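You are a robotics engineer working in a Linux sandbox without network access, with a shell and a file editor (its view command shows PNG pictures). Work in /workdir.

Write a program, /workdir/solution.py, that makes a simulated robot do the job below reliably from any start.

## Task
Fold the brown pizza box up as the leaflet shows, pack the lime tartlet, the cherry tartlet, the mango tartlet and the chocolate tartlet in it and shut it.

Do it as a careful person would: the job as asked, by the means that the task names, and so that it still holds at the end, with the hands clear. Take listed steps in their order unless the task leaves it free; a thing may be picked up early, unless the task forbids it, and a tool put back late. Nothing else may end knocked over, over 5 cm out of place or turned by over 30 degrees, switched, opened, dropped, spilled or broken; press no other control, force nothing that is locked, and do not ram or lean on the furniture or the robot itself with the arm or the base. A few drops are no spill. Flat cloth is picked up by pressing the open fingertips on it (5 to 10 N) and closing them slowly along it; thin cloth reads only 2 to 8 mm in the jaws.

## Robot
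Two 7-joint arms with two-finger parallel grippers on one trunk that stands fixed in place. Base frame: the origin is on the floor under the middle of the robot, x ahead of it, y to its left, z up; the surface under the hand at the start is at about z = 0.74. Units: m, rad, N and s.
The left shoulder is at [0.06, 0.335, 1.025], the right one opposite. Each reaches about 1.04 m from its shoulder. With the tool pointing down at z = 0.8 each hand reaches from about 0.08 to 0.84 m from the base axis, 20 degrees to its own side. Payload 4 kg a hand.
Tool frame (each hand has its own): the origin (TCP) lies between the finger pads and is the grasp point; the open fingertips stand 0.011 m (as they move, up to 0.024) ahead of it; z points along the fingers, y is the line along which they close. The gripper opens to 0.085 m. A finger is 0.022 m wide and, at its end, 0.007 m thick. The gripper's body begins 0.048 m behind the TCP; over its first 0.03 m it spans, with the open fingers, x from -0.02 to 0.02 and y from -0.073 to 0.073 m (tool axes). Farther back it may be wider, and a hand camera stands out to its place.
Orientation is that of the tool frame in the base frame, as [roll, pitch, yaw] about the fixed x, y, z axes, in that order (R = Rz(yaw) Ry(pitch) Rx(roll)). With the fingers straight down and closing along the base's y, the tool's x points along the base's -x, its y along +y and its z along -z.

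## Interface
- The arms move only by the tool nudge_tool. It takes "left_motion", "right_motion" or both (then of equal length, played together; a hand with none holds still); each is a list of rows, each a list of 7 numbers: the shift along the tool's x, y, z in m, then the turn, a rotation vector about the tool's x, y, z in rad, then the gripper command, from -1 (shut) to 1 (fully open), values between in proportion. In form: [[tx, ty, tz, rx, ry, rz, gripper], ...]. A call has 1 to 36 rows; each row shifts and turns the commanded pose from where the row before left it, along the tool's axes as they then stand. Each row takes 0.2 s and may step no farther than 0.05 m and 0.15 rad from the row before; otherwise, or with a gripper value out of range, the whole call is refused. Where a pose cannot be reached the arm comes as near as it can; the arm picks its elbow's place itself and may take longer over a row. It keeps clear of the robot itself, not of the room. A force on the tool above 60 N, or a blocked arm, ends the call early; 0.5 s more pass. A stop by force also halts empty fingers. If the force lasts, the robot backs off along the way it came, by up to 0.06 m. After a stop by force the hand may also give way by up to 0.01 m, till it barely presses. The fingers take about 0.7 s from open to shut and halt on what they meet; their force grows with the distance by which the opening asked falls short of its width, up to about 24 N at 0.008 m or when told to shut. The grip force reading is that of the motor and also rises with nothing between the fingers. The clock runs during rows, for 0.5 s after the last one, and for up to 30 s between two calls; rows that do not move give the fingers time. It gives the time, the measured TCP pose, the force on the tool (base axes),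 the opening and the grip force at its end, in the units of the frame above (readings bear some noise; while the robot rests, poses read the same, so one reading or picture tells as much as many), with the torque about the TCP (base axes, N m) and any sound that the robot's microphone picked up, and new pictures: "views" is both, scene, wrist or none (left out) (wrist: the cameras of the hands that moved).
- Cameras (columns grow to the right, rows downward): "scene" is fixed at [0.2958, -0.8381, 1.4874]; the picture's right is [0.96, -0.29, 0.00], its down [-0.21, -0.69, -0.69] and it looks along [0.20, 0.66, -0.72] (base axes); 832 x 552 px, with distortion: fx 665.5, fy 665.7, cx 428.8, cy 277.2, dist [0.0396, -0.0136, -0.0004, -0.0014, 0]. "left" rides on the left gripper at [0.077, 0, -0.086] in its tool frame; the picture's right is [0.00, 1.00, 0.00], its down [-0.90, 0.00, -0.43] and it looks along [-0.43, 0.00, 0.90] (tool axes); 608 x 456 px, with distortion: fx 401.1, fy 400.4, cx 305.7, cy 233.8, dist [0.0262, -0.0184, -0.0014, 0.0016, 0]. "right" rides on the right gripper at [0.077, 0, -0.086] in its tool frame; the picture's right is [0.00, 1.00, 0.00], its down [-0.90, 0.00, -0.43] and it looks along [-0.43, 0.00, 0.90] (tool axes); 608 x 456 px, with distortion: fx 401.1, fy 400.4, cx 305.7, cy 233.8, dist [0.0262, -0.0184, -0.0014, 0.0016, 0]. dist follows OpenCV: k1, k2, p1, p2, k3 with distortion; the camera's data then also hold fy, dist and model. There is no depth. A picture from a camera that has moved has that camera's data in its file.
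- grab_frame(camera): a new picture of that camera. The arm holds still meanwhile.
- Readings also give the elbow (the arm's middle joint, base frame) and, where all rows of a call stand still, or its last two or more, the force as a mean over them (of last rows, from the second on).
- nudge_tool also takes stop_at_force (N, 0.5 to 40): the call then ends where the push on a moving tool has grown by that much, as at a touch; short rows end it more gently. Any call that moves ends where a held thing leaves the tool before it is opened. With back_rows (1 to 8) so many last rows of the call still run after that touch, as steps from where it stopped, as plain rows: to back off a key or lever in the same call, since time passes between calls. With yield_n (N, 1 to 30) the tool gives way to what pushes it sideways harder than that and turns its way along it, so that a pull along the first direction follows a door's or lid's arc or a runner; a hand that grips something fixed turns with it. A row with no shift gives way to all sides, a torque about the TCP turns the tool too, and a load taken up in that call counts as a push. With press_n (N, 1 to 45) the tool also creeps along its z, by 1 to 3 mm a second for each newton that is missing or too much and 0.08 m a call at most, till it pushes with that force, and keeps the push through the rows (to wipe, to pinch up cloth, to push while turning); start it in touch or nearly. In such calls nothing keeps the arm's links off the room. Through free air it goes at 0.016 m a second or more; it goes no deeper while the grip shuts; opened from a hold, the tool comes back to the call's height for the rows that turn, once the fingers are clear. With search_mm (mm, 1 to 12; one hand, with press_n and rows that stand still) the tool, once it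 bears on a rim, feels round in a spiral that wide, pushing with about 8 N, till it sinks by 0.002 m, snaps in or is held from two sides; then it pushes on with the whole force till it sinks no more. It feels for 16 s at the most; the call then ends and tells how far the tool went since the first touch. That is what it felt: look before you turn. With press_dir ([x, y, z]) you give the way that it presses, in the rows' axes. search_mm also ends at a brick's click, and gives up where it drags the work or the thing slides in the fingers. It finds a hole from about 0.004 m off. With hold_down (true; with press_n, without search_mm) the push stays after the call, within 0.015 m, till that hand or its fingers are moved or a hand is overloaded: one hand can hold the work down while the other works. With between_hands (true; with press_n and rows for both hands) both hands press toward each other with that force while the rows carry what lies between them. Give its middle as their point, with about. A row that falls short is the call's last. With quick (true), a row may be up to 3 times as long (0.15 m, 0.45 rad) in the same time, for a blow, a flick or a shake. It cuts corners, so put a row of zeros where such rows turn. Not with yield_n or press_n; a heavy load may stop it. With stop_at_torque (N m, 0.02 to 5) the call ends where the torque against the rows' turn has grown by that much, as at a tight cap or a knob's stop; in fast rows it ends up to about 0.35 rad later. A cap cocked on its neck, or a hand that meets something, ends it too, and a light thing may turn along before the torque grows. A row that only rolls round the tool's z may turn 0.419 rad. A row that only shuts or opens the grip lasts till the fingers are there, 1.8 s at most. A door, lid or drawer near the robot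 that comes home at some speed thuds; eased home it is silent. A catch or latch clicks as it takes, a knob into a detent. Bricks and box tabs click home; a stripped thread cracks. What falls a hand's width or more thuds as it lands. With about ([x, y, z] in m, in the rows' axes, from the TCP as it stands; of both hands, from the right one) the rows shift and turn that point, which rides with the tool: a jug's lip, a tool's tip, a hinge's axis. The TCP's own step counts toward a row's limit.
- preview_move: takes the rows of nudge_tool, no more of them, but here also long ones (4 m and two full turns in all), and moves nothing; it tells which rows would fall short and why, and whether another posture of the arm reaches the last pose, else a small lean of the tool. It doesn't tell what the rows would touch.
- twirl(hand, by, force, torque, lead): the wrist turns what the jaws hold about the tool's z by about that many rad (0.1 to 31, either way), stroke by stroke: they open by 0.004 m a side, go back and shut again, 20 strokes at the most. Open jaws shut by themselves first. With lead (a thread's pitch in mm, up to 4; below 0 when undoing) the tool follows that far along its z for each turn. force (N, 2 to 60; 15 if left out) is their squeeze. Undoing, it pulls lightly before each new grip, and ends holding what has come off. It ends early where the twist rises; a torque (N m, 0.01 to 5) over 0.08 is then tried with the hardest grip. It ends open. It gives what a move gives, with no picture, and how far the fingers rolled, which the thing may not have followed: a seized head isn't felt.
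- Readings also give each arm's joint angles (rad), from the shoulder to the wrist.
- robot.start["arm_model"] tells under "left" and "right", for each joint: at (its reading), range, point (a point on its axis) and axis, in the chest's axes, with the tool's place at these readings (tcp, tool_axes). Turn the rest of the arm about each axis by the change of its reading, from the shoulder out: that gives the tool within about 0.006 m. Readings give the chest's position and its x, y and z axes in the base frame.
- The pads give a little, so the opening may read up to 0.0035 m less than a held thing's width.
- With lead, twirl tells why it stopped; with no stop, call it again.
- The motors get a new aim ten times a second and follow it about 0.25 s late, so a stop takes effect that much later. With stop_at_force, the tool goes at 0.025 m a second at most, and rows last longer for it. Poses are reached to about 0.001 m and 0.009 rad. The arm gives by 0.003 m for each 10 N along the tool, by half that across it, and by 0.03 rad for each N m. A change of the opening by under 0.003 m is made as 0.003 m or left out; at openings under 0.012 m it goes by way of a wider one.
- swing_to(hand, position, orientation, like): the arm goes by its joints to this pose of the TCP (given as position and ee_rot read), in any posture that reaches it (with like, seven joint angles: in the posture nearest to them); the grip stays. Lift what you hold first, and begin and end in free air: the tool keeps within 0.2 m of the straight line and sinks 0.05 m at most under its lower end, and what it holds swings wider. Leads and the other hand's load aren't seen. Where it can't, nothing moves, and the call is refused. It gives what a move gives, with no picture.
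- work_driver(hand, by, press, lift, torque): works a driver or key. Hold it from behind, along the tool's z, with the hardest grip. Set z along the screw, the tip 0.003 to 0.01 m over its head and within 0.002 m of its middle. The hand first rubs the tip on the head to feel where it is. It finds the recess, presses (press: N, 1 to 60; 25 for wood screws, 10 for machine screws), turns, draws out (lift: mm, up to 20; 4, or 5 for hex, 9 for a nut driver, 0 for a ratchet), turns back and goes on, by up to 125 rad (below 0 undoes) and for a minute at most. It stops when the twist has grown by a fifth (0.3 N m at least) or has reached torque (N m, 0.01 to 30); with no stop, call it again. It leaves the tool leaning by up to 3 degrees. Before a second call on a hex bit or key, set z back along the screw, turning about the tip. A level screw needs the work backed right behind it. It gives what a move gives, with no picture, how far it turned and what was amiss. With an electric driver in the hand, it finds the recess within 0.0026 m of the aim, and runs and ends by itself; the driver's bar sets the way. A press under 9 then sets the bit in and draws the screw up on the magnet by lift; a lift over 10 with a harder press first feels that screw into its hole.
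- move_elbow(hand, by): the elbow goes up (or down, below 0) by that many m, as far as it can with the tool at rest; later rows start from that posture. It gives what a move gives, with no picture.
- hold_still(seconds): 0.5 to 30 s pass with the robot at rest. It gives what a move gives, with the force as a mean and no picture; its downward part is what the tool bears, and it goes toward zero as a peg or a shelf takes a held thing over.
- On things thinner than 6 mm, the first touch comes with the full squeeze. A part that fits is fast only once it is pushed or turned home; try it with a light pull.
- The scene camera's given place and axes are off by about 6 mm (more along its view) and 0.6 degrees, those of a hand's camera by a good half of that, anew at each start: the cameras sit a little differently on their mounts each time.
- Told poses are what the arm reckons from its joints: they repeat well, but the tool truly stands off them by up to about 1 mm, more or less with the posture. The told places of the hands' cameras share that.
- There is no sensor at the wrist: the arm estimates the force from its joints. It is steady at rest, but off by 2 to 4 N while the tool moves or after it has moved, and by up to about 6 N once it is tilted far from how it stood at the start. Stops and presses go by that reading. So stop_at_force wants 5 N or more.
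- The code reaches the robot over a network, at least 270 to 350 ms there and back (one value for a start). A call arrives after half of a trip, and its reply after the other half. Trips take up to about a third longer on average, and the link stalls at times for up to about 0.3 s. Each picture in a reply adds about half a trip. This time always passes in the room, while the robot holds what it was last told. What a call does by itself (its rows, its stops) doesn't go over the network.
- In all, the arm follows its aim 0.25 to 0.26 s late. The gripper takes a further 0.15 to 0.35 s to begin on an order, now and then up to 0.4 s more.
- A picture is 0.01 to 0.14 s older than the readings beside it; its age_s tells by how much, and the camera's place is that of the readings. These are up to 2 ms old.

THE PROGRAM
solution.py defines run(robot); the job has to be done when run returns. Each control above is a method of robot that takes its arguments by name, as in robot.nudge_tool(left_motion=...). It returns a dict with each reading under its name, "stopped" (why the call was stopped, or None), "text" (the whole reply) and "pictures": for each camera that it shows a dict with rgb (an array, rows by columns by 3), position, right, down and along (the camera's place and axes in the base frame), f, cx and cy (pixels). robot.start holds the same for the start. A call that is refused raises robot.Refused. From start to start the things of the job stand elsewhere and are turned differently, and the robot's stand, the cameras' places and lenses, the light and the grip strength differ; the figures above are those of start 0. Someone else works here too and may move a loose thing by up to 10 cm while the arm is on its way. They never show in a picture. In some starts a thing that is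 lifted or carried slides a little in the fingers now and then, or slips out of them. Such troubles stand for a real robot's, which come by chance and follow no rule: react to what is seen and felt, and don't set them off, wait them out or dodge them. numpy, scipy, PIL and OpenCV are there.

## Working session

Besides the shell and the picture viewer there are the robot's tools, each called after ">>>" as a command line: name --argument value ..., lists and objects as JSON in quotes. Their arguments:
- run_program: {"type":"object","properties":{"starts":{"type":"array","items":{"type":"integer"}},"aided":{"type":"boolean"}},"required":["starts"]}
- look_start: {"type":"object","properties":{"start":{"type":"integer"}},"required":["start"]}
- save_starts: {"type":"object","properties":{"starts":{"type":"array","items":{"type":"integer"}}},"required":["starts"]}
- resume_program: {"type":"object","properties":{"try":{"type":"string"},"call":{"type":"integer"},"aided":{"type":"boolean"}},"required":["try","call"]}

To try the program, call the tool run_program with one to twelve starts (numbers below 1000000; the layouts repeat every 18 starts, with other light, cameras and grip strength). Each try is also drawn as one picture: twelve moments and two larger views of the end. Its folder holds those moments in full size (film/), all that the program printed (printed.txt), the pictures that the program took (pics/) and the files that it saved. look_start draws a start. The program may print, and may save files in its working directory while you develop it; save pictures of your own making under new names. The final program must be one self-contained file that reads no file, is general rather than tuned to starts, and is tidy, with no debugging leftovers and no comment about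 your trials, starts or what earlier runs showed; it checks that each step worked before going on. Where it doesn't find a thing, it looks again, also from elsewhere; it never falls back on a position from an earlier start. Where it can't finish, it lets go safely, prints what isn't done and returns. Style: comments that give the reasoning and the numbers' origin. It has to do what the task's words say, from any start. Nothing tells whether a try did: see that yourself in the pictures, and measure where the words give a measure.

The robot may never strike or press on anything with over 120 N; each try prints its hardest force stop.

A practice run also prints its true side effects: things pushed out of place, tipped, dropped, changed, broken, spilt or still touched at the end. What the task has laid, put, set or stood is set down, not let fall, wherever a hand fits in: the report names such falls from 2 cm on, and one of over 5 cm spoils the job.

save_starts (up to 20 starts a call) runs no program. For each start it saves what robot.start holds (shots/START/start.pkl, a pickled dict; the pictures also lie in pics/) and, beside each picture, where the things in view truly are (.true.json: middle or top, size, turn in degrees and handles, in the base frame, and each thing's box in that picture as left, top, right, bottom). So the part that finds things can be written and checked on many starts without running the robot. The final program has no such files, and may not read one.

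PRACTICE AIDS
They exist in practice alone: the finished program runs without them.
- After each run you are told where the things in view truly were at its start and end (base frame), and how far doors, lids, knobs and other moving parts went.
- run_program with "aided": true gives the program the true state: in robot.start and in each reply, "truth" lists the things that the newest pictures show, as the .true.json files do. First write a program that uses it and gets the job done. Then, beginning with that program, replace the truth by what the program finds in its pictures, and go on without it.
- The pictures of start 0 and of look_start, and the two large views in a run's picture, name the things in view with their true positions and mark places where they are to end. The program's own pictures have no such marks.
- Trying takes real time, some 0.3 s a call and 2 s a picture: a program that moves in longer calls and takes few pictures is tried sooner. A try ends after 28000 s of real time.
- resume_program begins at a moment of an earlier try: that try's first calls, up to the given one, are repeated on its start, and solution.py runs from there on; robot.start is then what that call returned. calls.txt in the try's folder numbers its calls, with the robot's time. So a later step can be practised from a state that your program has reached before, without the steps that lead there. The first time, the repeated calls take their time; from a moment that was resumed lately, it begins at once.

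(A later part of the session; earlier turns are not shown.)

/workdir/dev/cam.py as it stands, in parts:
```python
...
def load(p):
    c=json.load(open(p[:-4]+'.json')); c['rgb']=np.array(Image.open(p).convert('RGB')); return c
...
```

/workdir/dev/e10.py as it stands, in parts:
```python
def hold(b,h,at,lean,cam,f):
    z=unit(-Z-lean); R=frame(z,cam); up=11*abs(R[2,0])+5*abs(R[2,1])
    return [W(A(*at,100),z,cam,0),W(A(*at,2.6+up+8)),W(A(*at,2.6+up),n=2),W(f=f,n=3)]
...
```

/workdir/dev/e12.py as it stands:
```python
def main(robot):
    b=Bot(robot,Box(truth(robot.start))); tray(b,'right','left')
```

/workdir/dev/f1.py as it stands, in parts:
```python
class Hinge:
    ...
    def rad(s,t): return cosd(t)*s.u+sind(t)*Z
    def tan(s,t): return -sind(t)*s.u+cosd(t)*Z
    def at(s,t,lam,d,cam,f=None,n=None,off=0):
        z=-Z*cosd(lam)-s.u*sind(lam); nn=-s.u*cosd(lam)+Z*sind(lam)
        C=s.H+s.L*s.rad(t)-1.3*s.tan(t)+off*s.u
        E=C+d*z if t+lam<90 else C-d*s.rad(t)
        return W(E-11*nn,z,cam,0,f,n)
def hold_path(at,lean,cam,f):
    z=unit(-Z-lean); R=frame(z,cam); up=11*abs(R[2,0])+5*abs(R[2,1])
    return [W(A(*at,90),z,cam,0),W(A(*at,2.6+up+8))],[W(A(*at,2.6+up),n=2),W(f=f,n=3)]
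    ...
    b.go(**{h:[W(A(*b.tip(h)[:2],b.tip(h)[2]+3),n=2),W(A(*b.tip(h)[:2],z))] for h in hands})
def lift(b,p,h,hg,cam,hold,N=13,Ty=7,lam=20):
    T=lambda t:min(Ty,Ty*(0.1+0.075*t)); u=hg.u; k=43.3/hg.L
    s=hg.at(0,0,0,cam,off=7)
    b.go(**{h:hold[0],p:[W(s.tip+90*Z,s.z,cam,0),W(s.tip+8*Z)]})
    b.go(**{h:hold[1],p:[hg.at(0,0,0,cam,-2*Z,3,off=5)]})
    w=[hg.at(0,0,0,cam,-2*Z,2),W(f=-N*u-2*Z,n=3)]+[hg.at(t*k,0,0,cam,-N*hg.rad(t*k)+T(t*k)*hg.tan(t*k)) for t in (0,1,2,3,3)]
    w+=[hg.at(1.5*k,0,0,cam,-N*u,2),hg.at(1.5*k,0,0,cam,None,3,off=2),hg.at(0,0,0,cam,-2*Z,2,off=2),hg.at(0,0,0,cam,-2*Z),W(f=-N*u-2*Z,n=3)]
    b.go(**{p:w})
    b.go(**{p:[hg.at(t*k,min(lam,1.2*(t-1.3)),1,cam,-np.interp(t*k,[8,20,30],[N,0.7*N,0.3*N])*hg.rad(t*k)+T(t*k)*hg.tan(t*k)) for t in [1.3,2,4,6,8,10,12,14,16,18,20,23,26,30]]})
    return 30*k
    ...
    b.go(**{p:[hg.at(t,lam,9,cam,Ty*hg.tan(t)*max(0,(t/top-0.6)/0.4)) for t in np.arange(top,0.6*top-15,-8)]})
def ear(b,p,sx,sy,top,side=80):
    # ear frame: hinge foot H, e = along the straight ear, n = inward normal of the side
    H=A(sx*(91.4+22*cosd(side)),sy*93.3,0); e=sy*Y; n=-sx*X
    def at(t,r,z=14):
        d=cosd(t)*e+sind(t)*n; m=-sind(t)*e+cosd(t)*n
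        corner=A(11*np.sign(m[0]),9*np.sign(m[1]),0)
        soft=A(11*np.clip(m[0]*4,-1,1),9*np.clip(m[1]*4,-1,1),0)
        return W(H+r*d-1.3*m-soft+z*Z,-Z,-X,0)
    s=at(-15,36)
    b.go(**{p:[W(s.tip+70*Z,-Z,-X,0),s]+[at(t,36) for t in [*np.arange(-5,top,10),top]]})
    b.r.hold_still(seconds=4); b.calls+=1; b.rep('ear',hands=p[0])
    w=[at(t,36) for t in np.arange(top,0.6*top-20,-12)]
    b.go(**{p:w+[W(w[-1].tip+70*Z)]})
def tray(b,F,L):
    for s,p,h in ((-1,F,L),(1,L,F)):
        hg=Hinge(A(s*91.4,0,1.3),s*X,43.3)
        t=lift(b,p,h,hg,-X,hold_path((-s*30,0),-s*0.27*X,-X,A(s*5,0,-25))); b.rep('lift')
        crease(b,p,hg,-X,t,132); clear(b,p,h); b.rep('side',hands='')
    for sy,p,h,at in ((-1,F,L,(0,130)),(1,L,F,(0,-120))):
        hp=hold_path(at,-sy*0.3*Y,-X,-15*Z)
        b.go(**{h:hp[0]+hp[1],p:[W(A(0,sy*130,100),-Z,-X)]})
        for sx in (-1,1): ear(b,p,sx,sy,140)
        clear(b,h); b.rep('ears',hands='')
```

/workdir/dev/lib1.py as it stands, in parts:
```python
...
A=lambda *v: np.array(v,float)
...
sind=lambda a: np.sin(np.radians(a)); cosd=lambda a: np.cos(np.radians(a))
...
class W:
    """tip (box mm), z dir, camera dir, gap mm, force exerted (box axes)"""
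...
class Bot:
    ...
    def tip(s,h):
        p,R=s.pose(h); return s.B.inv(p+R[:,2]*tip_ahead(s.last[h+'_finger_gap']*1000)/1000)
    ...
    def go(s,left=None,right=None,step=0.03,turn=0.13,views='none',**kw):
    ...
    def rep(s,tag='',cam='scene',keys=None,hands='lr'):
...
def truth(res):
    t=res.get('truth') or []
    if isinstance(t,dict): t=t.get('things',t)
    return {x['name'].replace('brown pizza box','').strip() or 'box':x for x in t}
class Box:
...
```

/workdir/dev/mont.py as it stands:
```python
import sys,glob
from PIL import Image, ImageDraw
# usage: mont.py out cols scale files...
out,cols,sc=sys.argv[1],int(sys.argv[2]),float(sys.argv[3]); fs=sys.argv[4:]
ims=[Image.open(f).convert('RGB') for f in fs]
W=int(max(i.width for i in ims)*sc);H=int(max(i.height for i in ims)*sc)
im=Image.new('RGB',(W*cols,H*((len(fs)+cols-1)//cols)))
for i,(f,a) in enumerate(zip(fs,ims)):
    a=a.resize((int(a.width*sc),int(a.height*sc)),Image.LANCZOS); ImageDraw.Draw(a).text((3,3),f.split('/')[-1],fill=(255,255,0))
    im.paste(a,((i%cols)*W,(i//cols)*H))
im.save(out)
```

>>> run_program --starts '[1]' --aided true

```text
start 1: the program ran to its end; ended at 49 s after 17 calls; force stops 1, the hardest at 60 N; side effects: pie box is still touched; picture: runs/026_start1/film.png
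truly, at the start (base frame, m): brown pizza box middle [0.507, -0.097, 0.741], turned 6.0 degrees; lime tartlet middle [0.431, 0.328, 0.755], turned 153.0 degrees; brown pizza box inside top [0.507, -0.095, 0.743], turned 6.0 degrees; cherry tartlet middle [0.34, -0.35, 0.755], turned 63.0 degrees; mango tartlet middle [0.617, 0.35, 0.755], turned -73.0 degrees; chocolate tartlet middle [0.653, -0.421, 0.755], turned 80.0 degrees; brown pizza box front wall middle [0.52, -0.215, 0.741], turned to -0.0 degrees (shut 90.0, open 0.0); brown pizza box wall top middle [0.522, -0.239, 0.741], turned to 0.0 degrees (shut 90.0, open 0.0); brown pizza box inner wall middle [0.525, -0.264, 0.741], turned to 0.0 degrees (shut 90.0, open 0.0); brown pizza box left front ear middle [0.407, -0.228, 0.741], turned to -0.0 degrees (shut 90.0, open 0.0); brown pizza box right front ear middle [0.632, -0.205, 0.741], turned to -0.0 degrees (shut 90.0, open 0.0); brown pizza box left side middle [0.395, -0.109, 0.741], turned to 0.0 degrees (shut 90.0, open 0.0); brown pizza box right side middle [0.62, -0.085, 0.741], turned to 0.0 degrees (shut 90.0, open 0.0); brown pizza box lid middle [0.483, 0.133, 0.741], turned to 0.0 degrees (shut 90.0, open 0.0); brown pizza box left lid wing middle [0.38, 0.125, 0.741], turned to 0.0 degrees (shut 90.0, open 0.0); brown pizza box lid flap middle [0.472, 0.241, 0.741], turned to 0.0 degrees (shut 90.0, open 0.0)
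truly, at the end (base frame, m): brown pizza box middle [0.481, -0.095, 0.741], turned 8.0 degrees; lime tartlet middle [0.431, 0.328, 0.755], turned 153.0 degrees; brown pizza box inside top [0.481, -0.094, 0.743], turned 8.0 degrees; cherry tartlet middle [0.34, -0.35, 0.755], turned 63.0 degrees; mango tartlet middle [0.617, 0.35, 0.755], turned -73.0 degrees; chocolate tartlet middle [0.653, -0.421, 0.755], turned 80.0 degrees; brown pizza box right side middle [0.593, -0.079, 0.742], turned to 1.3 degrees (shut 90.0, open 0.0); brown pizza box left side middle [0.369, -0.111, 0.744], turned to 7.0 degrees (shut 90.0, open 0.0); brown pizza box front wall middle [0.498, -0.212, 0.742], turned to 0.2 degrees (shut 90.0, open 0.0); brown pizza box back wall middle [0.464, 0.022, 0.742], turned to 0.0 degrees (shut 90.0, open 0.0); brown pizza box right back ear middle [0.576, 0.037, 0.743], turned to 1.2 degrees (shut 90.0, open 0.0); brown pizza box right front ear middle [0.61, -0.198, 0.742], turned to 0.0 degrees (shut 90.0, open 0.0); brown pizza box wall top middle [0.501, -0.237, 0.742], turned to -0.0 degrees (shut 90.0, open 0.0); brown pizza box left front ear middle [0.387, -0.23, 0.744], turned to 0.0 degrees (shut 90.0, open 0.0); brown pizza box left back ear middle [0.353, 0.005, 0.744], turned to 0.4 degrees (shut 90.0, open 0.0); brown pizza box inner wall middle [0.505, -0.261, 0.742], turned to -0.0 degrees (shut 90.0, open 0.0)
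truly, parts that move: brown pizza box front wall turns from 90 (shut) to 0 (open) degrees: -0 at the start, -0 to 0.2 on the way, 0.2 at the end; brown pizza box wall top turns from 90 (shut) to 0 (open) degrees: 0 at the start, 0 to 0 on the way, -0 at the end; brown pizza box inner wall turns from 90 (shut) to 0 (open) degrees: 0 at the start, 0 to 0 on the way, -0 at the end; brown pizza box left front ear turns from 90 (shut) to 0 (open) degrees: -0 at the start, -0 to -0 on the way, 0 at the end; brown pizza box right front ear turns from 90 (shut) to 0 (open) degrees: -0 at the start, -0 to -0 on the way, 0 at the end; brown pizza box left side turns from 90 (shut) to 0 (open) degrees: 0 at the start, 0 to 7 on the way, 7 at the end; brown pizza box right side turns from 90 (shut) to 0 (open) degrees: 0 at the start, 0 to 1.3 on the way, 1.3 at the end; brown pizza box lid turns from 90 (shut) to 0 (open) degrees: 0 at the start, 0 to 0 on the way, 0 at the end
[4] lift |l [30.3  0.6  4.6] F[ -4.2   0.8 -22.4] |r [-134.4    0.4   20.5] F[1.3 0.6 0. ] ls=7.0 box[ 2.  -0.2] 6.0
[7] top |l [30.2  0.6  4.6] F[ -4.1   0.9 -22.3] |r [-78.3  -0.2  23.6] F[ 1.3  0.5 -0.4] ls=7.0 box[ 2.  -0.2] 6.0
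[10] side ls=7.0 box[1.1 0.9] 6.0
  STOP stopped in row 14 (right hand): the force on the tool passed its limit
[15] lift |l [132.2  10.8   2.9] F[-0.5 -2.   1.8] |r [-35.2   0.7   5.4] F[ 0.2  0.1 -0.7] ls=7.0 box[-25.6   4.7] 8.0
  !! left hand out of reach, approached as far as the arm can: row 1 (row 1: joint 4 at its end (1 is at the shoulder); short by 0.012 m and 0.122 rad)
quit
```

```bash
cd /workdir; cat runs/026_start1/calls.txt | tr '\n' ';' | cut -c1-700; ls runs/026_start1/film; python3 dev/mont.py /tmp/m.png 2 0.8 runs/026_start1/film/{08,09,10,11}*
```

```text
1 3.7 s nudge_tool;2 5.6 s nudge_tool;3 10.6 s nudge_tool;4 14.3 s nudge_tool;5 14.6 s grab_frame;6 19.2 s nudge_tool;7 28.1 s hold_still;8 28.4 s grab_frame;9 31.2 s nudge_tool;10 33.3 s nudge_tool;11 33.6 s grab_frame;12 36.5 s nudge_tool;13 38.3 s nudge_tool;14 43.3 s nudge_tool;15 47.7 s nudge_tool;16 48.0 s grab_frame;17 49.3 s nudge_tool;
00_0s.png
01_6s.png
02_11s.png
03_11s.png
04_15s.png
05_28s.png
06_28s.png
07_34s.png
08_43s.png
09_43s.png
10_48s.png
11_49s.png
```

View /tmp/m.png

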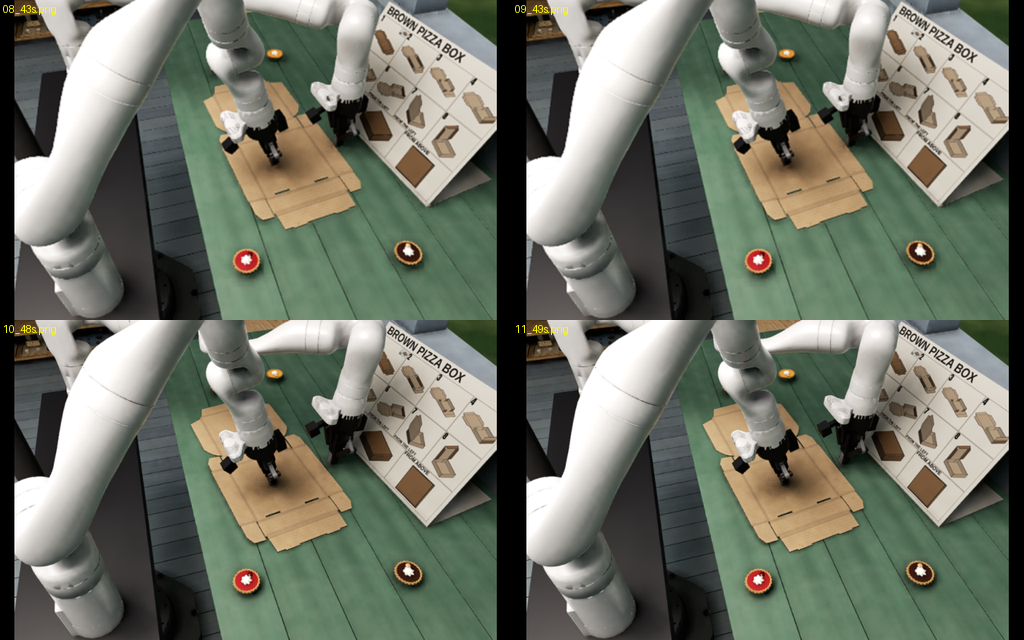

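```bash
cd /workdir
python3 - <<'E'
s=open('/workdir/dev/f1.py').read()
i=s.index('def lift('); j=s.index('def ear(')
s=s[:i]+'''def lift(b,p,h,hg,cam,hold,N=15,Ty=6,top=40):
    u=hg.u; deg=lambda mm: np.degrees(np.arcsin(mm/hg.L))
    def f(t):
        T=Ty*min(1,0.13+0.095*t); n=min(N,1.15*Ty/max(sind(t),0.01)); return -n*u+Z*max(0,(T-n*sind(t))/cosd(t))
    s=hg.at(0,0,0,cam,off=7)
    b.go(**{h:hold[0],p:[W(s.tip+90*Z,s.z,cam,0),W(s.tip+8*Z)]})
    b.go(**{h:hold[1],p:[hg.at(0,0,0,cam,-2*Z,3,off=5)]})
    b.go(**{p:[hg.at(0,0,0,cam,-2*Z,2),W(f=-N*u-2*Z,n=3)]+[hg.at(t,0,0,cam,f(t)) for t in deg(A(0,0.8,1.6,2.4,2.4))]})
    d=(b.tip(p)-hg.at(deg(2.4),0,0,cam).tip)@u; hg.H=hg.H+d*u; b.rep(f'bite1 {d:.1f}')
    t=deg(1.1)
    w=[hg.at(t,0,0,cam,-N*u,2),hg.at(t,0,0,cam,None,3,off=2),hg.at(0,0,0,cam,-2*Z,2,off=2),hg.at(0,0,0,cam,-2*Z),W(f=-N*u-2*Z,n=3)]
    b.go(**{p:w+[hg.at(t,0,np.interp(t,[20,40],[1,5]),cam,f(t)) for t in [*deg(A(1,2,3,4.5,6,8,10,12,15,18,21,24)),top]]})
    return top
def crease(b,p,hg,cam,t0,top,lam=12,Ty=6):
    L=lambda t: np.interp(t,[t0,top],[0,lam])
    b.go(**{p:[hg.at(t,L(t),np.interp(t,[t0,t0+20],[5,9]),cam,Ty*hg.tan(t)) for t in [*np.arange(t0+5,top,6),top]]})
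    b.r.hold_still(seconds=8); b.calls+=1; b.rep('top')
    b.go(**{p:[hg.at(t,L(t),9,cam,Ty*hg.tan(t)*max(0,(t/top-0.6)/0.4)) for t in np.arange(top,0.6*top-15,-8)]})
'''+s[j:]
s=s.replace("((-1,F,L),(1,L,F))","((-1,F,L),(1,F,L))").replace("hold_path((-s*30,0),-s*0.27*X,-X,A(s*5,0,-25))","hold_path((-s*40,0),-s*(0.42 if s>0 else 0.15)*X,-X,A(s*6,0,-30))")
s=s.replace("    b.go(**{h:hold[0],p:[W(s.tip+90*Z,s.z,cam,0),W(s.tip+8*Z)]})","    b.go(**{h:hold[0],p:[W(s.tip+90*Z,s.z,cam,0),W(s.tip+8*Z)]})")
s=s.replace("        hg=Hinge(A(s*91.4,0,1.3),s*X,43.3)\n","        hg=Hinge(A(s*91.4,0,1.3),s*X,43.3)\n        if s>0: b.go(**{h:[W(A(40,170,100),-Z)]}); b.go(**{p:[W(A(-90,-60,100),-Z),W(A(150,-60,100)),W(A(153,0,90))]})\n")
open('/workdir/dev/f1.py','w').write(s)
E
cat dev/lib1.py dev/f1.py dev/e12.py > solution.py
```

```text
(no output)
```

>>> run_program --starts '[1]' --aided true

```text
start 1: the program ran to its end; ended at 141 s after 48 calls; force stops 0; side effects: none; picture: runs/027_start1/film.png
truly, at the start (base frame, m): brown pizza box middle [0.507, -0.097, 0.741], turned 6.0 degrees; lime tartlet middle [0.431, 0.328, 0.755], turned 153.0 degrees; brown pizza box inside top [0.507, -0.095, 0.743], turned 6.0 degrees; cherry tartlet middle [0.34, -0.35, 0.755], turned 63.0 degrees; mango tartlet middle [0.617, 0.35, 0.755], turned -73.0 degrees; chocolate tartlet middle [0.653, -0.421, 0.755], turned 80.0 degrees; brown pizza box front wall middle [0.52, -0.215, 0.741], turned to -0.0 degrees (shut 90.0, open 0.0); brown pizza box wall top middle [0.522, -0.239, 0.741], turned to 0.0 degrees (shut 90.0, open 0.0); brown pizza box inner wall middle [0.525, -0.264, 0.741], turned to 0.0 degrees (shut 90.0, open 0.0); brown pizza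 box left front ear middle [0.407, -0.228, 0.741], turned to -0.0 degrees (shut 90.0, open 0.0); brown pizza box right front ear middle [0.632, -0.205, 0.741], turned to -0.0 degrees (shut 90.0, open 0.0); brown pizza box left side middle [0.395, -0.109, 0.741], turned to 0.0 degrees (shut 90.0, open 0.0); brown pizza box right side middle [0.62, -0.085, 0.741], turned to 0.0 degrees (shut 90.0, open 0.0); brown pizza box lid middle [0.483, 0.133, 0.741], turned to 0.0 degrees (shut 90.0, open 0.0); brown pizza box left lid wing middle [0.38, 0.125, 0.741], turned to 0.0 degrees (shut 90.0, open 0.0); brown pizza box lid flap middle [0.472, 0.241, 0.741], turned to 0.0 degrees (shut 90.0, open 0.0)
truly, at the end (base frame, m): brown pizza box middle [0.506, -0.096, 0.742], turned 6.0 degrees; lime tartlet middle [0.431, 0.328, 0.755], turned 153.0 degrees; brown pizza box inside top [0.506, -0.095, 0.743], turned 6.0 degrees; cherry tartlet middle [0.34, -0.35, 0.755], turned 63.0 degrees; mango tartlet middle [0.617, 0.35, 0.755], turned -73.0 degrees; chocolate tartlet middle [0.653, -0.421, 0.755], turned 80.0 degrees; brown pizza box right back ear middle [0.607, 0.032, 0.742], turned to 0.1 degrees (shut 90.0, open 0.0); brown pizza box front wall middle [0.518, -0.214, 0.741], turned to 0.0 degrees (shut 90.0, open 0.0); brown pizza box wall top middle [0.521, -0.239, 0.742], turned to 0.4 degrees (shut 90.0, open 0.0); brown pizza box left front ear middle [0.446, -0.202, 0.768], turned to 78.3 degrees (shut 90.0, open 0.0); brown pizza box inner wall middle [0.523, -0.263, 0.742], turned to -0.0 degrees (shut 90.0, open 0.0); brown pizza box back wall middle [0.494, 0.021, 0.742], turned to -0.0 degrees (shut 90.0, open 0.0); brown pizza box right lid wing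 middle [0.586, 0.147, 0.742], turned to 0.0 degrees (shut 90.0, open 0.0); brown pizza box right side middle [0.619, -0.085, 0.742], turned to 0.0 degrees (shut 90.0, open 0.0); brown pizza box right front ear middle [0.631, -0.205, 0.742], turned to 0.0 degrees (shut 90.0, open 0.0); brown pizza box left back ear middle [0.424, -0.007, 0.768], turned to 80.3 degrees (shut 90.0, open 0.0)
truly, parts that move: brown pizza box front wall turns from 90 (shut) to 0 (open) degrees: -0 at the start, -0.1 to -0 on the way, 0 at the end; brown pizza box wall top turns from 90 (shut) to 0 (open) degrees: 0 at the start, 0 to 0.4 on the way, 0.4 at the end; brown pizza box inner wall turns from 90 (shut) to 0 (open) degrees: 0 at the start, 0 to 0 on the way, -0 at the end; brown pizza box left front ear turns from 90 (shut) to 0 (open) degrees: -0 at the start, -0.1 to 134.9 on the way, 78.3 at the end; brown pizza box right front ear turns from 90 (shut) to 0 (open) degrees: -0 at the start, -0 to -0 on the way, 0 at the end; brown pizza box left side turns from 90 (shut) to 0 (open) degrees: 0 at the start, 0 to 133.7 on the way, 77.2 at the end; brown pizza box right side turns from 90 (shut) to 0 (open) degrees: 0 at the start, 0 to 2.8 on the way, 0 at the end; brown pizza box lid turns from 90 (shut) to 0 (open) degrees: 0 at the start, 0 to 0.3 on the way, 0 at the end
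[3] bite1 -0.5 |l [39.7  0.2  3.2] F[ -4.4  -1.3 -26.5] |r [-145.2    0.     2.4] F[13.4  1.7  2.4] ls=3.1 box[0. 0.] 6.0
[5] lift |l [40.   0.2  3.2] F[ -5.   -1.2 -26.4] |r [-138.5   -0.1   22.9] F[15.7  1.6 -1.4] ls=33.6 box[ 1.  -0.1] 6.0
[8] top |l [39.9  0.2  3.2] F[ -4.9  -1.1 -26.5] |r [-79.7   0.2  24.6] F[ 5.3 -0.8 -1.4] ls=133.7 box[ 1.  -0.1] 6.0
[11] side ls=79.0 box[0. 0.] 6.0
[17] bite1 -0.9 |l [-40.2  -0.1   5.9] F[  3.9  -0.4 -27.2] |r [144.8   0.    2. ] F[-15.2   1.7   1. ] rs=2.8 ls=79.0 box[0. 0.] 6.0
[19] lift |l [-41.1  -0.2   6. ] F[  5.    0.1 -27.9] |r [128.5   0.7  20.5] F[1.  0.5 1.4] ls=79.0 box[-1.   0.1] 6.0
[22] top |l [-41.   -0.2   6. ] F[  4.7   0.  -27.5] |r [75.5  0.3 21.2] F[-0.3  0.4  0.9] ls=79.0 box[0. 0.] 6.0
[25] side ls=79.0 box[0. 0.] 6.0
[29] ear |r [-59.6 -77.   14. ] F[-0.6  1.5 -0.6] lfe=134.8 ls=77.7 box[0. 0.] 6.0
[33] ear |r [ 60.3 -76.2  13.4] F[ 0.9  0.4 -0.2] lfe=78.3 box[0. 0.] 6.0
[36] ears lfe=78.3 box[-0.9  1.1] 6.0
[40] ear |l [-60.5  75.7  14.4] F[-0.   0.8  1.5] lbe=138.0 lfe=78.3 ls=77.7 box[-0.9  1.1] 6.0
[44] ear |l [60. 75. 14.] F[-1.  -1.  -0.8] lfe=78.3 lbe=80.3 ls=77.2 box[-0.9  1.1] 6.0
[47] ears lfe=78.3 lbe=80.3 box[-0.9  1.1] 6.0
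```

```bash
cd /workdir; cat runs/027_start1/calls.txt | sed -n 10,22p | tr '\n' ';'
python3 - <<'E'
import pickle,json
S=pickle.load(open('/workdir/shots/1/start.pkl','rb'))
open('/workdir/dev/arms.py','w').write('ARMS='+json.dumps({'arm_model':S['arm_model'],'chest position':list(S['chest position'])},default=lambda a:a.tolist())+'\n')
E
cat > dev/e13.py <<'E'
def main(robot):
    b=Bot(robot,Box({'box':{'centre':[0.507,-0.097,0],'yaw':6}})); p,h='right','left'
    hg=Hinge(A(91.4,0,1.3),X,43.3); cam=-X; u=X; Ty=6; N=15
    hold=hold_path((-40,0),-0.42*X,-X,A(8,0,-36)); deg=lambda mm: np.degrees(np.arcsin(mm/hg.L))
    R=lambda t: b.rep(t,keys=['right side'],hands='r')
    def f(t):
        T=Ty*min(1,0.13+0.095*t); n=min(N,1.15*Ty/max(sind(t),0.01)); return -n*u+Z*max(0,(T-n*sind(t))/cosd(t))
    s=hg.at(0,0,0,cam,off=7)
    b.go(**{h:hold[0],p:[W(s.tip+90*Z,s.z,cam,0),W(s.tip+8*Z)]})
    b.go(**{h:hold[1],p:[hg.at(0,0,0,cam,-2*Z,3,off=5)]}); R('down')
    b.go(**{p:[hg.at(0,0,0,cam,-2*Z,2),W(f=-N*u-2*Z,n=3)]}); R('push')
    b.go(**{p:[hg.at(t,0,0,cam,f(t)) for t in deg(A(0,0.8,1.6,2.4,2.4))]}); R('up')
    d=(b.tip(p)-hg.at(deg(2.4),0,0,cam).tip)@u; hg.H=hg.H+d*u; t=deg(1.1)
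    b.go(**{p:[hg.at(t,0,0,cam,-N*u,2)]}); R('lower')
    b.go(**{p:[hg.at(t,0,0,cam,None,3,off=2)]}); R('release')
    b.go(**{p:[hg.at(0,0,0,cam,-2*Z,2,off=2),hg.at(0,0,0,cam,-2*Z)]}); R('down')
    b.go(**{p:[W(f=-N*u-2*Z,n=3)]}); R('push')
    for ts in ((1,2),(3,4.5)):
        b.go(**{p:[hg.at(t,0,1,cam,f(t)) for t in deg(A(*ts))]}); R('up')
    b.go(**{p:[hg.at(t,0,0,cam,-N*u-3*Z,3) for t in (0,)]+[hg.at(0,0,0,cam,-2*Z,3,off=2)]}); R('reset')
    N=23
    b.go(**{p:[hg.at(0,0,0,cam,-2*Z,2),W(f=-N*u-2*Z,n=3)]}); R('push')
    for ts in ((0,1,2,3),(4.5,6),(8,10),(12,15),(18,21)):
        b.go(**{p:[hg.at(t,0,0,cam,-N*hg.rad(t)+Ty*min(1,0.13+0.095*t)*hg.tan(t)) for t in deg(A(*ts))]}); R('up')
    b.rep('end')
E
cat dev/lib1.py dev/arms.py dev/f1.py dev/e13.py > solution.py
```

```text
10 31.3 s nudge_tool;11 33.4 s nudge_tool;12 33.7 s grab_frame;13 35.9 s nudge_tool;14 39.6 s nudge_tool;15 42.5 s nudge_tool;16 44.4 s nudge_tool;17 47.2 s nudge_tool;18 47.5 s grab_frame;19 53.3 s nudge_tool;20 53.6 s grab_frame;21 58.0 s nudge_tool;22 66.8 s hold_still;
```

>>> resume_program --try "027_start1" --call 14 --aided true

```text
start 1: the program crashed; ended at 40 s after 0 calls; force stops 0; side effects: none; picture: runs/028_start1/film.png
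truly, at the start (base frame, m): brown pizza box middle [0.507, -0.097, 0.741], turned 6.0 degrees; lime tartlet middle [0.431, 0.328, 0.755], turned 153.0 degrees; brown pizza box inside top [0.507, -0.095, 0.743], turned 6.0 degrees; cherry tartlet middle [0.34, -0.35, 0.755], turned 63.0 degrees; mango tartlet middle [0.617, 0.35, 0.755], turned -73.0 degrees; chocolate tartlet middle [0.653, -0.421, 0.755], turned 80.0 degrees; brown pizza box front wall middle [0.52, -0.215, 0.741], turned to -0.0 degrees (shut 90.0, open 0.0); brown pizza box wall top middle [0.522, -0.239, 0.741], turned to 0.0 degrees (shut 90.0, open 0.0); brown pizza box inner wall middle [0.525, -0.264, 0.741], turned to 0.0 degrees (shut 90.0, open 0.0); brown pizza box left front ear middle [0.407, -0.228, 0.741], turned to -0.0 degrees (shut 90.0, open 0.0); brown pizza box right front ear middle [0.632, -0.205, 0.741], turned to -0.0 degrees (shut 90.0, open 0.0); brown pizza box left side middle [0.395, -0.109, 0.741], turned to 0.0 degrees (shut 90.0, open 0.0); brown pizza box right side middle [0.62, -0.085, 0.741], turned to 0.0 degrees (shut 90.0, open 0.0); brown pizza box lid middle [0.483, 0.133, 0.741], turned to 0.0 degrees (shut 90.0, open 0.0); brown pizza box left lid wing middle [0.38, 0.125, 0.741], turned to 0.0 degrees (shut 90.0, open 0.0); brown pizza box lid flap middle [0.472, 0.241, 0.741], turned to 0.0 degrees (shut 90.0, open 0.0)
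truly, at the end (base frame, m): brown pizza box middle [0.507, -0.097, 0.741], turned 6.0 degrees; lime tartlet middle [0.431, 0.328, 0.755], turned 153.0 degrees; brown pizza box inside top [0.507, -0.095, 0.743], turned 6.0 degrees; cherry tartlet middle [0.34, -0.35, 0.755], turned 63.0 degrees; mango tartlet middle [0.617, 0.35, 0.755], turned -73.0 degrees; chocolate tartlet middle [0.653, -0.421, 0.755], turned 80.0 degrees; brown pizza box right side middle [0.62, -0.085, 0.742], turned to 0.1 degrees (shut 90.0, open 0.0); brown pizza box back wall middle [0.495, 0.021, 0.742], turned to 0.0 degrees (shut 90.0, open 0.0); brown pizza box lid middle [0.483, 0.133, 0.742], turned to -0.0 degrees (shut 90.0, open 0.0); brown pizza box right lid wing middle [0.586, 0.147, 0.742], turned to 0.0 degrees (shut 90.0, open 0.0); brown pizza box right back ear middle [0.607, 0.032, 0.742], turned to 0.1 degrees (shut 90.0, open 0.0); box leaflet middle [0.819, -0.1, 0.873], turned -81.0 degrees; brown pizza box right front ear middle [0.632, -0.205, 0.742], turned to 0.0 degrees (shut 90.0, open 0.0); brown pizza box left back ear middle [0.4, 0.01, 0.762], turned to -0.2 degrees (shut 90.0, open 0.0); brown pizza box left lid wing middle [0.38, 0.125, 0.742], turned to -0.0 degrees (shut 90.0, open 0.0); brown pizza box lid flap middle [0.472, 0.241, 0.741], turned to 0.0 degrees (shut 90.0, open 0.0)
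truly, parts that move: brown pizza box front wall turns from 90 (shut) to 0 (open) degrees: -0 at the start, -0 to -0 on the way, 0 at the end; brown pizza box wall top turns from 90 (shut) to 0 (open) degrees: 0 at the start, 0 to 0 on the way, -0 at the end; brown pizza box inner wall turns from 90 (shut) to 0 (open) degrees: 0 at the start, 0 to 0 on the way, -0 at the end; brown pizza box left front ear turns from 90 (shut) to 0 (open) degrees: -0 at the start, -0.1 to -0 on the way, -0.1 at the end; brown pizza box right front ear turns from 90 (shut) to 0 (open) degrees: -0 at the start, -0 to -0 on the way, 0 at the end; brown pizza box left side turns from 90 (shut) to 0 (open) degrees: 0 at the start, 0 to 133.7 on the way, 79 at the end; brown pizza box right side turns from 90 (shut) to 0 (open) degrees: 0 at the start, 0 to 0.1 on the way, 0.1 at the end; brown pizza box lid turns from 90 (shut) to 0 (open) degrees: 0 at the start, 0 to 0 on the way, -0 at the end
h
  File "<frozen runpy>", line 98, in _run_module_code
  File "<frozen runpy>", line 88, in _run_code
  File "solution.py", line 111, in <module>
    ARMS={"arm_model": {"left": {"at": [-0.00681, 0.34226, -0.66881, 1.45892, 0.21241, 1.41407, 2.47645], "range": [[-3.05433, 3.05433], [-2.19911, 2.19911], [-3.05433, 3.05433], [0.03491, 2.53073], [-3.05433, 3.05433], [-2.04204, 2.04204], [-3.05433, 3.05433]], "point": [[0.06, 0.33, -0.1284], [0.06, 0.3354, 0.0], [0.1305, 0.3422, 0.1982], [0.1975, 0.3377, 0.3977], [0.3556, 0.2054, 0.3664], [0.4377, 0.1405, 0.3498], [0.4375, 0.1404, 0.1823]], "axis": [[0.0, 0.0, -1.0], [-0.0069, 1.0, 0.0], [0.3357, 0.0023, 0.942], [0.5786, 0.7886, -0.2081], [0.7762, -0.6108, -0.1566], [0.6184, 0.7859, 0.0], [-0.0003, 0.0003, -1.0]], "slides": [false, false, false, false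, false, false, false], "tcp": [0.4375, 0.1405, 0.0403], "tool_axes": [[-1.0, 0.0015, 0.0003], [0.0015, 1.0, 0.0003], [-0.0003, 0.0003, -1.0]]}, "right": {"at": [-0.35133, 0.5805, -0.98751, 1.53589, 0.49585, 1.29521, 2.44433], "range": [[-3.05433, 3.05433], [-2.19911, 2.19911], [-3.05433, 3.05433], [0.03491, 2.53073], [-3.05433, 3.05433], [-2.04204, 2.04204], [-3.05433, 3.05433]], "point": [[0.06, -0.33, -0.1284], [0.0582, -0.335, 0.0], [0.1643, -0.3807, 0.1759], [0.2697, -0.4156, 0.3548], [0.4203, -0.2819, 0.3008], [0.4983, -0.2163, 0.2719], [0.4981, -0.2162, 0.1045]], "axis": [[0.0, 0.0, 1.0], [0.3441, 0.9389, 0.0], [-0.515, 0.1887, -0.8362], [-0.4658, 0.7573, 0.4578], [-0.7371, -0.6183, 0.2727], [-0.6426, 0.7662, 0.0], [0.0005, 0.0004, 1.0]], "slides": [false, false, false, false, false, false, false], "tcp": [0.498, -0.2163, -0.0376], "tool_axes": [[-1.0, -0.0006, 0.0005], [-0.0006, 1.0, -0.0004], [-0.0005, -0.0004, -1.0]]}}, "chest position": [-0.0001, 0.0, 1.0249]}
                                                                                                                                                                                                                                                                                                                                                                                                                                                                                                                                                                                                                                                            ^^^^^
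NameError: name 'false' is not defined. Did you mean: 'False'?
```

```bash
cd /workdir; sed -i 's/false/False/g' dev/arms.py; cat dev/lib1.py dev/arms.py dev/f1.py dev/e13.py > solution.py
```

```text
(no output)
```

>>> resume_program --try "027_start1" --call 14 --aided true

```text
start 1: the program ran to its end; ended at 75 s after 34 calls; force stops 0; side effects: pie box is still touched; pie box right side is still touched; picture: runs/029_start1/film.png
truly, at the start (base frame, m): brown pizza box middle [0.507, -0.097, 0.741], turned 6.0 degrees; lime tartlet middle [0.431, 0.328, 0.755], turned 153.0 degrees; brown pizza box inside top [0.507, -0.095, 0.743], turned 6.0 degrees; cherry tartlet middle [0.34, -0.35, 0.755], turned 63.0 degrees; mango tartlet middle [0.617, 0.35, 0.755], turned -73.0 degrees; chocolate tartlet middle [0.653, -0.421, 0.755], turned 80.0 degrees; brown pizza box front wall middle [0.52, -0.215, 0.741], turned to -0.0 degrees (shut 90.0, open 0.0); brown pizza box wall top middle [0.522, -0.239, 0.741], turned to 0.0 degrees (shut 90.0, open 0.0); brown pizza box inner wall middle [0.525, -0.264, 0.741], turned to 0.0 degrees (shut 90.0, open 0.0); brown pizza box left front ear middle [0.407, -0.228, 0.741], turned to -0.0 degrees (shut 90.0, open 0.0); brown pizza box right front ear middle [0.632, -0.205, 0.741], turned to -0.0 degrees (shut 90.0, open 0.0); brown pizza box left side middle [0.395, -0.109, 0.741], turned to 0.0 degrees (shut 90.0, open 0.0); brown pizza box right side middle [0.62, -0.085, 0.741], turned to 0.0 degrees (shut 90.0, open 0.0); brown pizza box lid middle [0.483, 0.133, 0.741], turned to 0.0 degrees (shut 90.0, open 0.0); brown pizza box left lid wing middle [0.38, 0.125, 0.741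], turned to 0.0 degrees (shut 90.0, open 0.0); brown pizza box lid flap middle [0.472, 0.241, 0.741], turned to 0.0 degrees (shut 90.0, open 0.0)
truly, at the end (base frame, m): brown pizza box middle [0.504, -0.097, 0.741], turned 6.0 degrees; brown pizza box inside top [0.504, -0.096, 0.743], turned 6.0 degrees; cherry tartlet middle [0.34, -0.35, 0.755], turned 63.0 degrees; mango tartlet middle [0.617, 0.35, 0.755], turned -73.0 degrees; chocolate tartlet middle [0.653, -0.421, 0.755], turned 80.0 degrees; brown pizza box right side middle [0.614, -0.086, 0.751], turned to 27.4 degrees (shut 90.0, open 0.0); brown pizza box left side middle [0.409, -0.107, 0.763], turned to 79.0 degrees (shut 90.0, open 0.0); brown pizza box right back ear middle [0.602, 0.031, 0.751], turned to 0.1 degrees (shut 90.0, open 0.0); brown pizza box right front ear middle [0.626, -0.206, 0.751], turned to 0.0 degrees (shut 90.0, open 0.0); brown pizza box left front ear middle [0.421, -0.227, 0.763], turned to -0.1 degrees (shut 90.0, open 0.0); brown pizza box front wall middle [0.516, -0.215, 0.742], turned to 0.0 degrees (shut 90.0, open 0.0); brown pizza box back wall middle [0.492, 0.02, 0.741], turned to 0.2 degrees (shut 90.0, open 0.0); brown pizza box wall top middle [0.519, -0.24, 0.742], turned to -0.0 degrees (shut 90.0, open 0.0); box leaflet middle [0.819, -0.1, 0.873], turned -81.0 degrees; brown pizza box inner wall middle [0.521, -0.264, 0.742], turned to -0.0 degrees (shut 90.0, open 0.0); brown pizza box lid middle [0.48, 0.133, 0.742], turned to -0.2 degrees (shut 90.0, open 0.0)
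truly, parts that move: brown pizza box front wall turns from 90 (shut) to 0 (open) degrees: -0 at the start, -0 to -0 on the way, 0 at the end; brown pizza box wall top turns from 90 (shut) to 0 (open) degrees: 0 at the start, 0 to 0 on the way, -0 at the end; brown pizza box inner wall turns from 90 (shut) to 0 (open) degrees: 0 at the start, 0 to 0 on the way, -0 at the end; brown pizza box left front ear turns from 90 (shut) to 0 (open) degrees: -0 at the start, -0.1 to -0 on the way, -0.1 at the end; brown pizza box right front ear turns from 90 (shut) to 0 (open) degrees: -0 at the start, -0 to -0 on the way, 0 at the end; brown pizza box left side turns from 90 (shut) to 0 (open) degrees: 0 at the start, 0 to 79 on the way, 79 at the end; brown pizza box right side turns from 90 (shut) to 0 (open) degrees: 0 at the start, 0 to 27.4 on the way, 27.4 at the end; brown pizza box lid turns from 90 (shut) to 0 (open) degrees: 0 at the start, -0.2 to 0 on the way, -0.2 at the end
[2] down |r [149.6  -0.5   0.1] F[-1.2  1.1 -1. ] rs=0.1 box[0. 0.] 6.0
[4] push |r [145.1   0.2   0.1] F[-17.7   0.6  -0.7] rs=0.1 box[0. 0.] 6.0
[6] up |r [144.6   0.1   3. ] F[-16.6  -1.    0.9] rs=4.1 box[0. 0.] 6.0
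[8] lower |r [144.5   0.    2.7] F[-17.7  -0.7  -0.4] rs=3.5 box[0. 0.] 6.0
[10] release |r [145.2  -0.4   1.9] F[ 0.4 -0.1  1.4] rs=0.8 box[0. 0.] 6.0
[12] down |r [144.8  -1.   -0.1] F[-2.4  0.1  1.1] rs=0.8 box[0. 0.] 6.0
[14] push |r [144.6  -1.1   0. ] F[-17.5   0.2   1.2] rs=0.7 box[0. 0.] 6.0
[16] up |r [144.4  -1.1   2. ] F[-15.5   0.4   2.6] rs=3.7 box[0. 0.] 6.0
[18] up |r [143.6  -0.9   4.9] F[-15.2  -1.    2.9] rs=7.2 box[-1.   0.1] 6.0
[20] reset |r [144.6  -0.1   0.1] F[ 1.3  0.5 -2.2] rs=0.8 box[-1.   0.1] 6.0
[22] push |r [143.   -1.3   0. ] F[-25.3  -0.5  -0.8] rs=0.8 box[-2.   0.2] 6.0
[24] up |r [142.5  -1.1   3.1] F[-22.    0.6   1.2] rs=5.0 box[-2.   0.2] 6.0
[26] up |r [141.8  -0.9   6.2] F[-20.3   0.9   2.2] rs=9.3 box[-2.   0.2] 6.0
[28] up |r [140.9  -1.1   9. ] F[-22.2  -1.    2.1] rs=13.2 box[-3.   0.3] 6.0
[30] up |r [139.7  -1.1  12.9] F[-22.7  -0.3   0.6] rs=18.7 box[-3.   0.3] 6.0
[32] up |r [136.9  -0.9  19.1] F[-21.5   0.1  -2.5] rs=27.4 box[-3.   0.3] 6.0
[33] end |l [-42.1  -0.2   5.8] F[  9.    0.3 -36.3] |r [136.9  -0.9  19.1] F[-21.5   0.1  -2.5] rs=27.4 ls=79.0 box[-3.   0.3] 6.0
```

```bash
cd /workdir
python3 - <<'E'
s=open('/workdir/dev/f1.py').read()
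i=s.index('def lift('); j=s.index('def ear(')
s=s[:i]+'''def lift(b,p,h,hg,cam,hold,N=21,Ty=6,rises=(3,25)):
    u=hg.u; deg=lambda mm: np.degrees(np.arcsin(mm/hg.L))
    def f(t): return -N*np.interp(t,[15,35],[1,0.8])*hg.rad(t)+Ty*min(1,0.13+0.095*t)*hg.tan(t)
    s=hg.at(0,0,0,cam,off=7)
    b.go(**{h:hold[0],p:[W(s.tip+90*Z,s.z,cam,0),W(s.tip+8*Z)]})
    b.go(**{h:hold[1],p:[hg.at(0,0,0,cam,-4*Z,3,off=5)]})
    for rise in rises:
        ts=deg(np.r_[0,0,np.arange(1,min(rise,6),1.0),np.arange(6,rise,2.5),rise])
        b.go(**{p:[hg.at(0,0,0,cam,-4*Z,2,off=3),W(n=2),hg.at(0,0,0,cam,-4*Z),W(f=-N*u-3*Z,n=3),W(n=2)]+[hg.at(t,0,0,cam,f(t)) for t in ts]})
        d=(b.tip(p)-hg.at(ts[-1],0,0,cam).tip)@u; b.rep(f'bite {d:.1f}',hands=p[0])
        if abs(d)<4: hg.H=hg.H+d*u
        t=0.35*ts[-1]
        b.go(**{p:[hg.at(x,0,0,cam,-0.7*N*hg.rad(x)) for x in np.linspace(ts[-1],t,5)[1:]]+[hg.at(t,0,0,cam,None,3,off=4)]})
def crease(b,p,hg,cam,top,lam=12,Ty=6,t0=12,N=13,dwell=8,back=None):
    L=lambda t: np.interp(t,[50,top],[0,lam]); d0=hg.L*sind(t0)-1.5; D=lambda t: np.interp(t,[t0,50,70],[d0,12,9])
    def f(t):
        T=Ty*min(1,0.2+(t-t0)/25); n=min(N,1.1*Ty/max(sind(t),0.01))
        return -n*hg.u+Z*(T-n*sind(t))/cosd(t) if t<40 else (-hg.u*Ty/sind(t) if t<90 else T*hg.tan(t))
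    b.go(**{p:[hg.at(t0,0,d0,cam,None,2,off=4),W(n=2),hg.at(t0,0,d0,cam,f(t0),3)]+[hg.at(t,L(t),D(t),cam,f(t)) for t in [*np.arange(t0,45,3),*np.arange(48,top,6),top]]})
    if not dwell: return
    b.r.hold_still(seconds=dwell); b.calls+=1; b.rep('top',hands=p[0])
    b.go(**{p:[hg.at(t,L(t),9,cam,Ty*hg.tan(t)*max(0,(t/top-0.6)/0.4)) for t in np.arange(top,0.6*top-15,-8)]})
'''+s[j:]
s=s.replace("A(s*6,0,-30))); b.rep('lift')","A(s*8,0,-36)))").replace("t=lift(","lift(").replace("crease(b,p,hg,-X,t,132)","crease(b,p,hg,-X,132)")
s=s.replace("b.rep('ear',hands=p[0])","").replace("ear(b,p,sx,sy,140)","ear(b,p,sx,sy,146)")
s+='''
def front_up(b,F,L):
    hg=Hinge(A(0,-96.6,1.3),-Y,91.4)
    b.go(**{L:[W(A(0,60,100),-Z)],F:[W(A(0,-195,100),-Z,Y)]})
    lift(b,F,L,hg,Y,hold_path((0,30),0.35*Y,-X,A(0,-4,-28)),N=12,Ty=3,rises=(3,40))
    crease(b,F,hg,Y,100,lam=0,Ty=3,t0=8,N=8,dwell=0); b.rep('up')
'''
open('/workdir/dev/f1.py','w').write(s)
E
cat > dev/e12.py <<'E'
def main(robot):
    b=Bot(robot,Box(truth(robot.start))); tray(b,'right','left'); front_up(b,'right','left')
E
cat dev/lib1.py dev/f1.py dev/e12.py > solution.py
```

```text
(no output)
```

>>> run_program --starts '[1]' --aided true

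```text
start 1: the program ran to its end; ended at 189 s after 59 calls; force stops 0; side effects: pie box is still touched; pie box inner is still touched; picture: runs/030_start1/film.png
truly, at the start (base frame, m): brown pizza box middle [0.507, -0.097, 0.741], turned 6.0 degrees; lime tartlet middle [0.431, 0.328, 0.755], turned 153.0 degrees; brown pizza box inside top [0.507, -0.095, 0.743], turned 6.0 degrees; cherry tartlet middle [0.34, -0.35, 0.755], turned 63.0 degrees; mango tartlet middle [0.617, 0.35, 0.755], turned -73.0 degrees; chocolate tartlet middle [0.653, -0.421, 0.755], turned 80.0 degrees; brown pizza box front wall middle [0.52, -0.215, 0.741], turned to -0.0 degrees (shut 90.0, open 0.0); brown pizza box wall top middle [0.522, -0.239, 0.741], turned to 0.0 degrees (shut 90.0, open 0.0); brown pizza box inner wall middle [0.525, -0.264, 0.741], turned to 0.0 degrees (shut 90.0, open 0.0); brown pizza box left front ear middle [0.407, -0.228, 0.741], turned to -0.0 degrees (shut 90.0, open 0.0); brown pizza box right front ear middle [0.632, -0.205, 0.741], turned to -0.0 degrees (shut 90.0, open 0.0); brown pizza box left side middle [0.395, -0.109, 0.741], turned to 0.0 degrees (shut 90.0, open 0.0); brown pizza box right side middle [0.62, -0.085, 0.741], turned to 0.0 degrees (shut 90.0, open 0.0); brown pizza box lid middle [0.483, 0.133, 0.741], turned to 0.0 degrees (shut 90.0, open 0.0); brown pizza box left lid wing middle [0.38, 0.125, 0.741], turned to 0.0 degrees (shut 90.0, open 0.0); brown pizza box lid flap middle [0.472, 0.241, 0.741], turned to 0.0 degrees (shut 90.0, open 0.0)
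truly, at the end (base frame, m): brown pizza box middle [0.506, -0.096, 0.741], turned 6.0 degrees; lime tartlet middle [0.431, 0.328, 0.755], turned 153.0 degrees; brown pizza box inside top [0.506, -0.095, 0.743], turned 6.0 degrees; cherry tartlet middle [0.34, -0.35, 0.755], turned 63.0 degrees; mango tartlet middle [0.617, 0.35, 0.755], turned -73.0 degrees; chocolate tartlet middle [0.653, -0.421, 0.755], turned 80.0 degrees; brown pizza box inner wall middle [0.515, -0.181, 0.81], turned to 7.2 degrees (shut 90.0, open 0.0); brown pizza box wall top middle [0.516, -0.192, 0.788], turned to 21.5 degrees (shut 90.0, open 0.0); brown pizza box front wall middle [0.516, -0.193, 0.763], turned to 88.9 degrees (shut 90.0, open 0.0); brown pizza box back wall middle [0.494, 0.021, 0.741], turned to 0.1 degrees (shut 90.0, open 0.0); brown pizza box right back ear middle [0.57, 0.007, 0.768], turned to 83.5 degrees (shut 90.0, open 0.0); brown pizza box left back ear middle [0.424, -0.008, 0.768], turned to 82.9 degrees (shut 90.0, open 0.0); brown pizza box right side middle [0.603, -0.086, 0.762], turned to 75.3 degrees (shut 90.0, open 0.0); brown pizza box right front ear middle [0.586, -0.181, 0.769], turned to 91.6 degrees (shut 90.0, open 0.0); brown pizza box left front ear middle [0.446, -0.196, 0.769], turned to 91.2 degrees (shut 90.0, open 0.0); brown pizza box left side middle [0.41, -0.106, 0.763], turned to 76.7 degrees (shut 90.0, open 0.0)
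truly, parts that move: brown pizza box front wall turns from 90 (shut) to 0 (open) degrees: -0 at the start, -0.1 to 88.9 on the way, 88.9 at the end; brown pizza box wall top turns from 90 (shut) to 0 (open) degrees: 0 at the start, 0 to 21.8 on the way, 21.5 at the end; brown pizza box inner wall turns from 90 (shut) to 0 (open) degrees: 0 at the start, 0 to 10.7 on the way, 7.2 at the end; brown pizza box left front ear turns from 90 (shut) to 0 (open) degrees: -0 at the start, -0.5 to 142.4 on the way, 91.2 at the end; brown pizza box right front ear turns from 90 (shut) to 0 (open) degrees: -0 at the start, -1.8 to 144.3 on the way, 91.6 at the end; brown pizza box left side turns from 90 (shut) to 0 (open) degrees: 0 at the start, 0 to 134.4 on the way, 76.7 at the end; brown pizza box right side turns from 90 (shut) to 0 (open) degrees: 0 at the start, 0 to 135.2 on the way, 75.3 at the end; brown pizza box lid turns from 90 (shut) to 0 (open) degrees: 0 at the start, 0 to 0.3 on the way, 0 at the end
[3] bite -0.8 |r [-144.9   -0.2    2.9] F[19.4  1.1  1. ] ls=3.9 box[ 1.  -0.1] 6.0
[6] bite -0.5 |r [-137.2    0.1   24.6] F[15.2  1.2 -2.4] ls=36.1 box[ 1.  -0.1] 6.0
[10] top |r [-79.3  -0.1  24.1] F[ 5.5  1.4 -2.3] ls=134.4 box[ 1.  -0.1] 6.0
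[13] side ls=79.4 box[0. 0.] 6.0
[19] bite -0.9 |r [144.8  -1.    2.6] F[-19.9   1.    0.8] rs=3.7 ls=79.4 box[0. 0.] 6.0
[22] bite -0.6 |r [137.   -0.3  24.5] F[-18.1  -0.6  -4.6] rs=35.1 ls=79.4 box[-1.   0.1] 6.0
[26] top |r [78.1 -0.2 24.5] F[-6.  -1.5 -2.4] rs=135.2 ls=79.4 rbe=-1.8 rfe=-1.8 box[0. 0.] 6.0
[29] side rs=80.0 ls=79.4 box[0. 0.] 6.0
[38] ears rfe=83.6 rs=75.7 lfe=82.5 box[0. 0.] 6.0
[47] ears rbe=83.5 rfe=83.6 lfe=82.5 rs=75.3 lbe=82.9 box[0. 0.] 6.0
[52] bite -1.5 |r [   0.  -197.5    2.3] F[ 0.4 11.2  1.8] fw=1.9 rbe=83.5 lbe=82.9 rs=75.3 ls=76.8 rfe=83.6 lfe=82.5 box[0. 0.] 6.0
[55] bite -2.0 |r [   0.1 -186.8   39.3] F[-0.8  7.8  0.1] iw=10.7 wt=12.1 fw=15.9 rbe=83.5 lbe=82.9 rs=75.3 ls=76.8 rfe=83.6 lfe=82.5 box[-1.   0.1] 6.0
[58] up |l [ 0.4 29.8  2.5] F[ -2.4  -3.9 -22.9] |r [ -0.6 -90.2  82.3] F[-0.4  1.6 -0.3] iw=7.3 wt=21.7 fw=88.8 rbe=83.5 lbe=82.9 rs=75.3 rfe=91.5 lfe=91.1 ls=76.7 box[-0.9  1.1] 6.0
```

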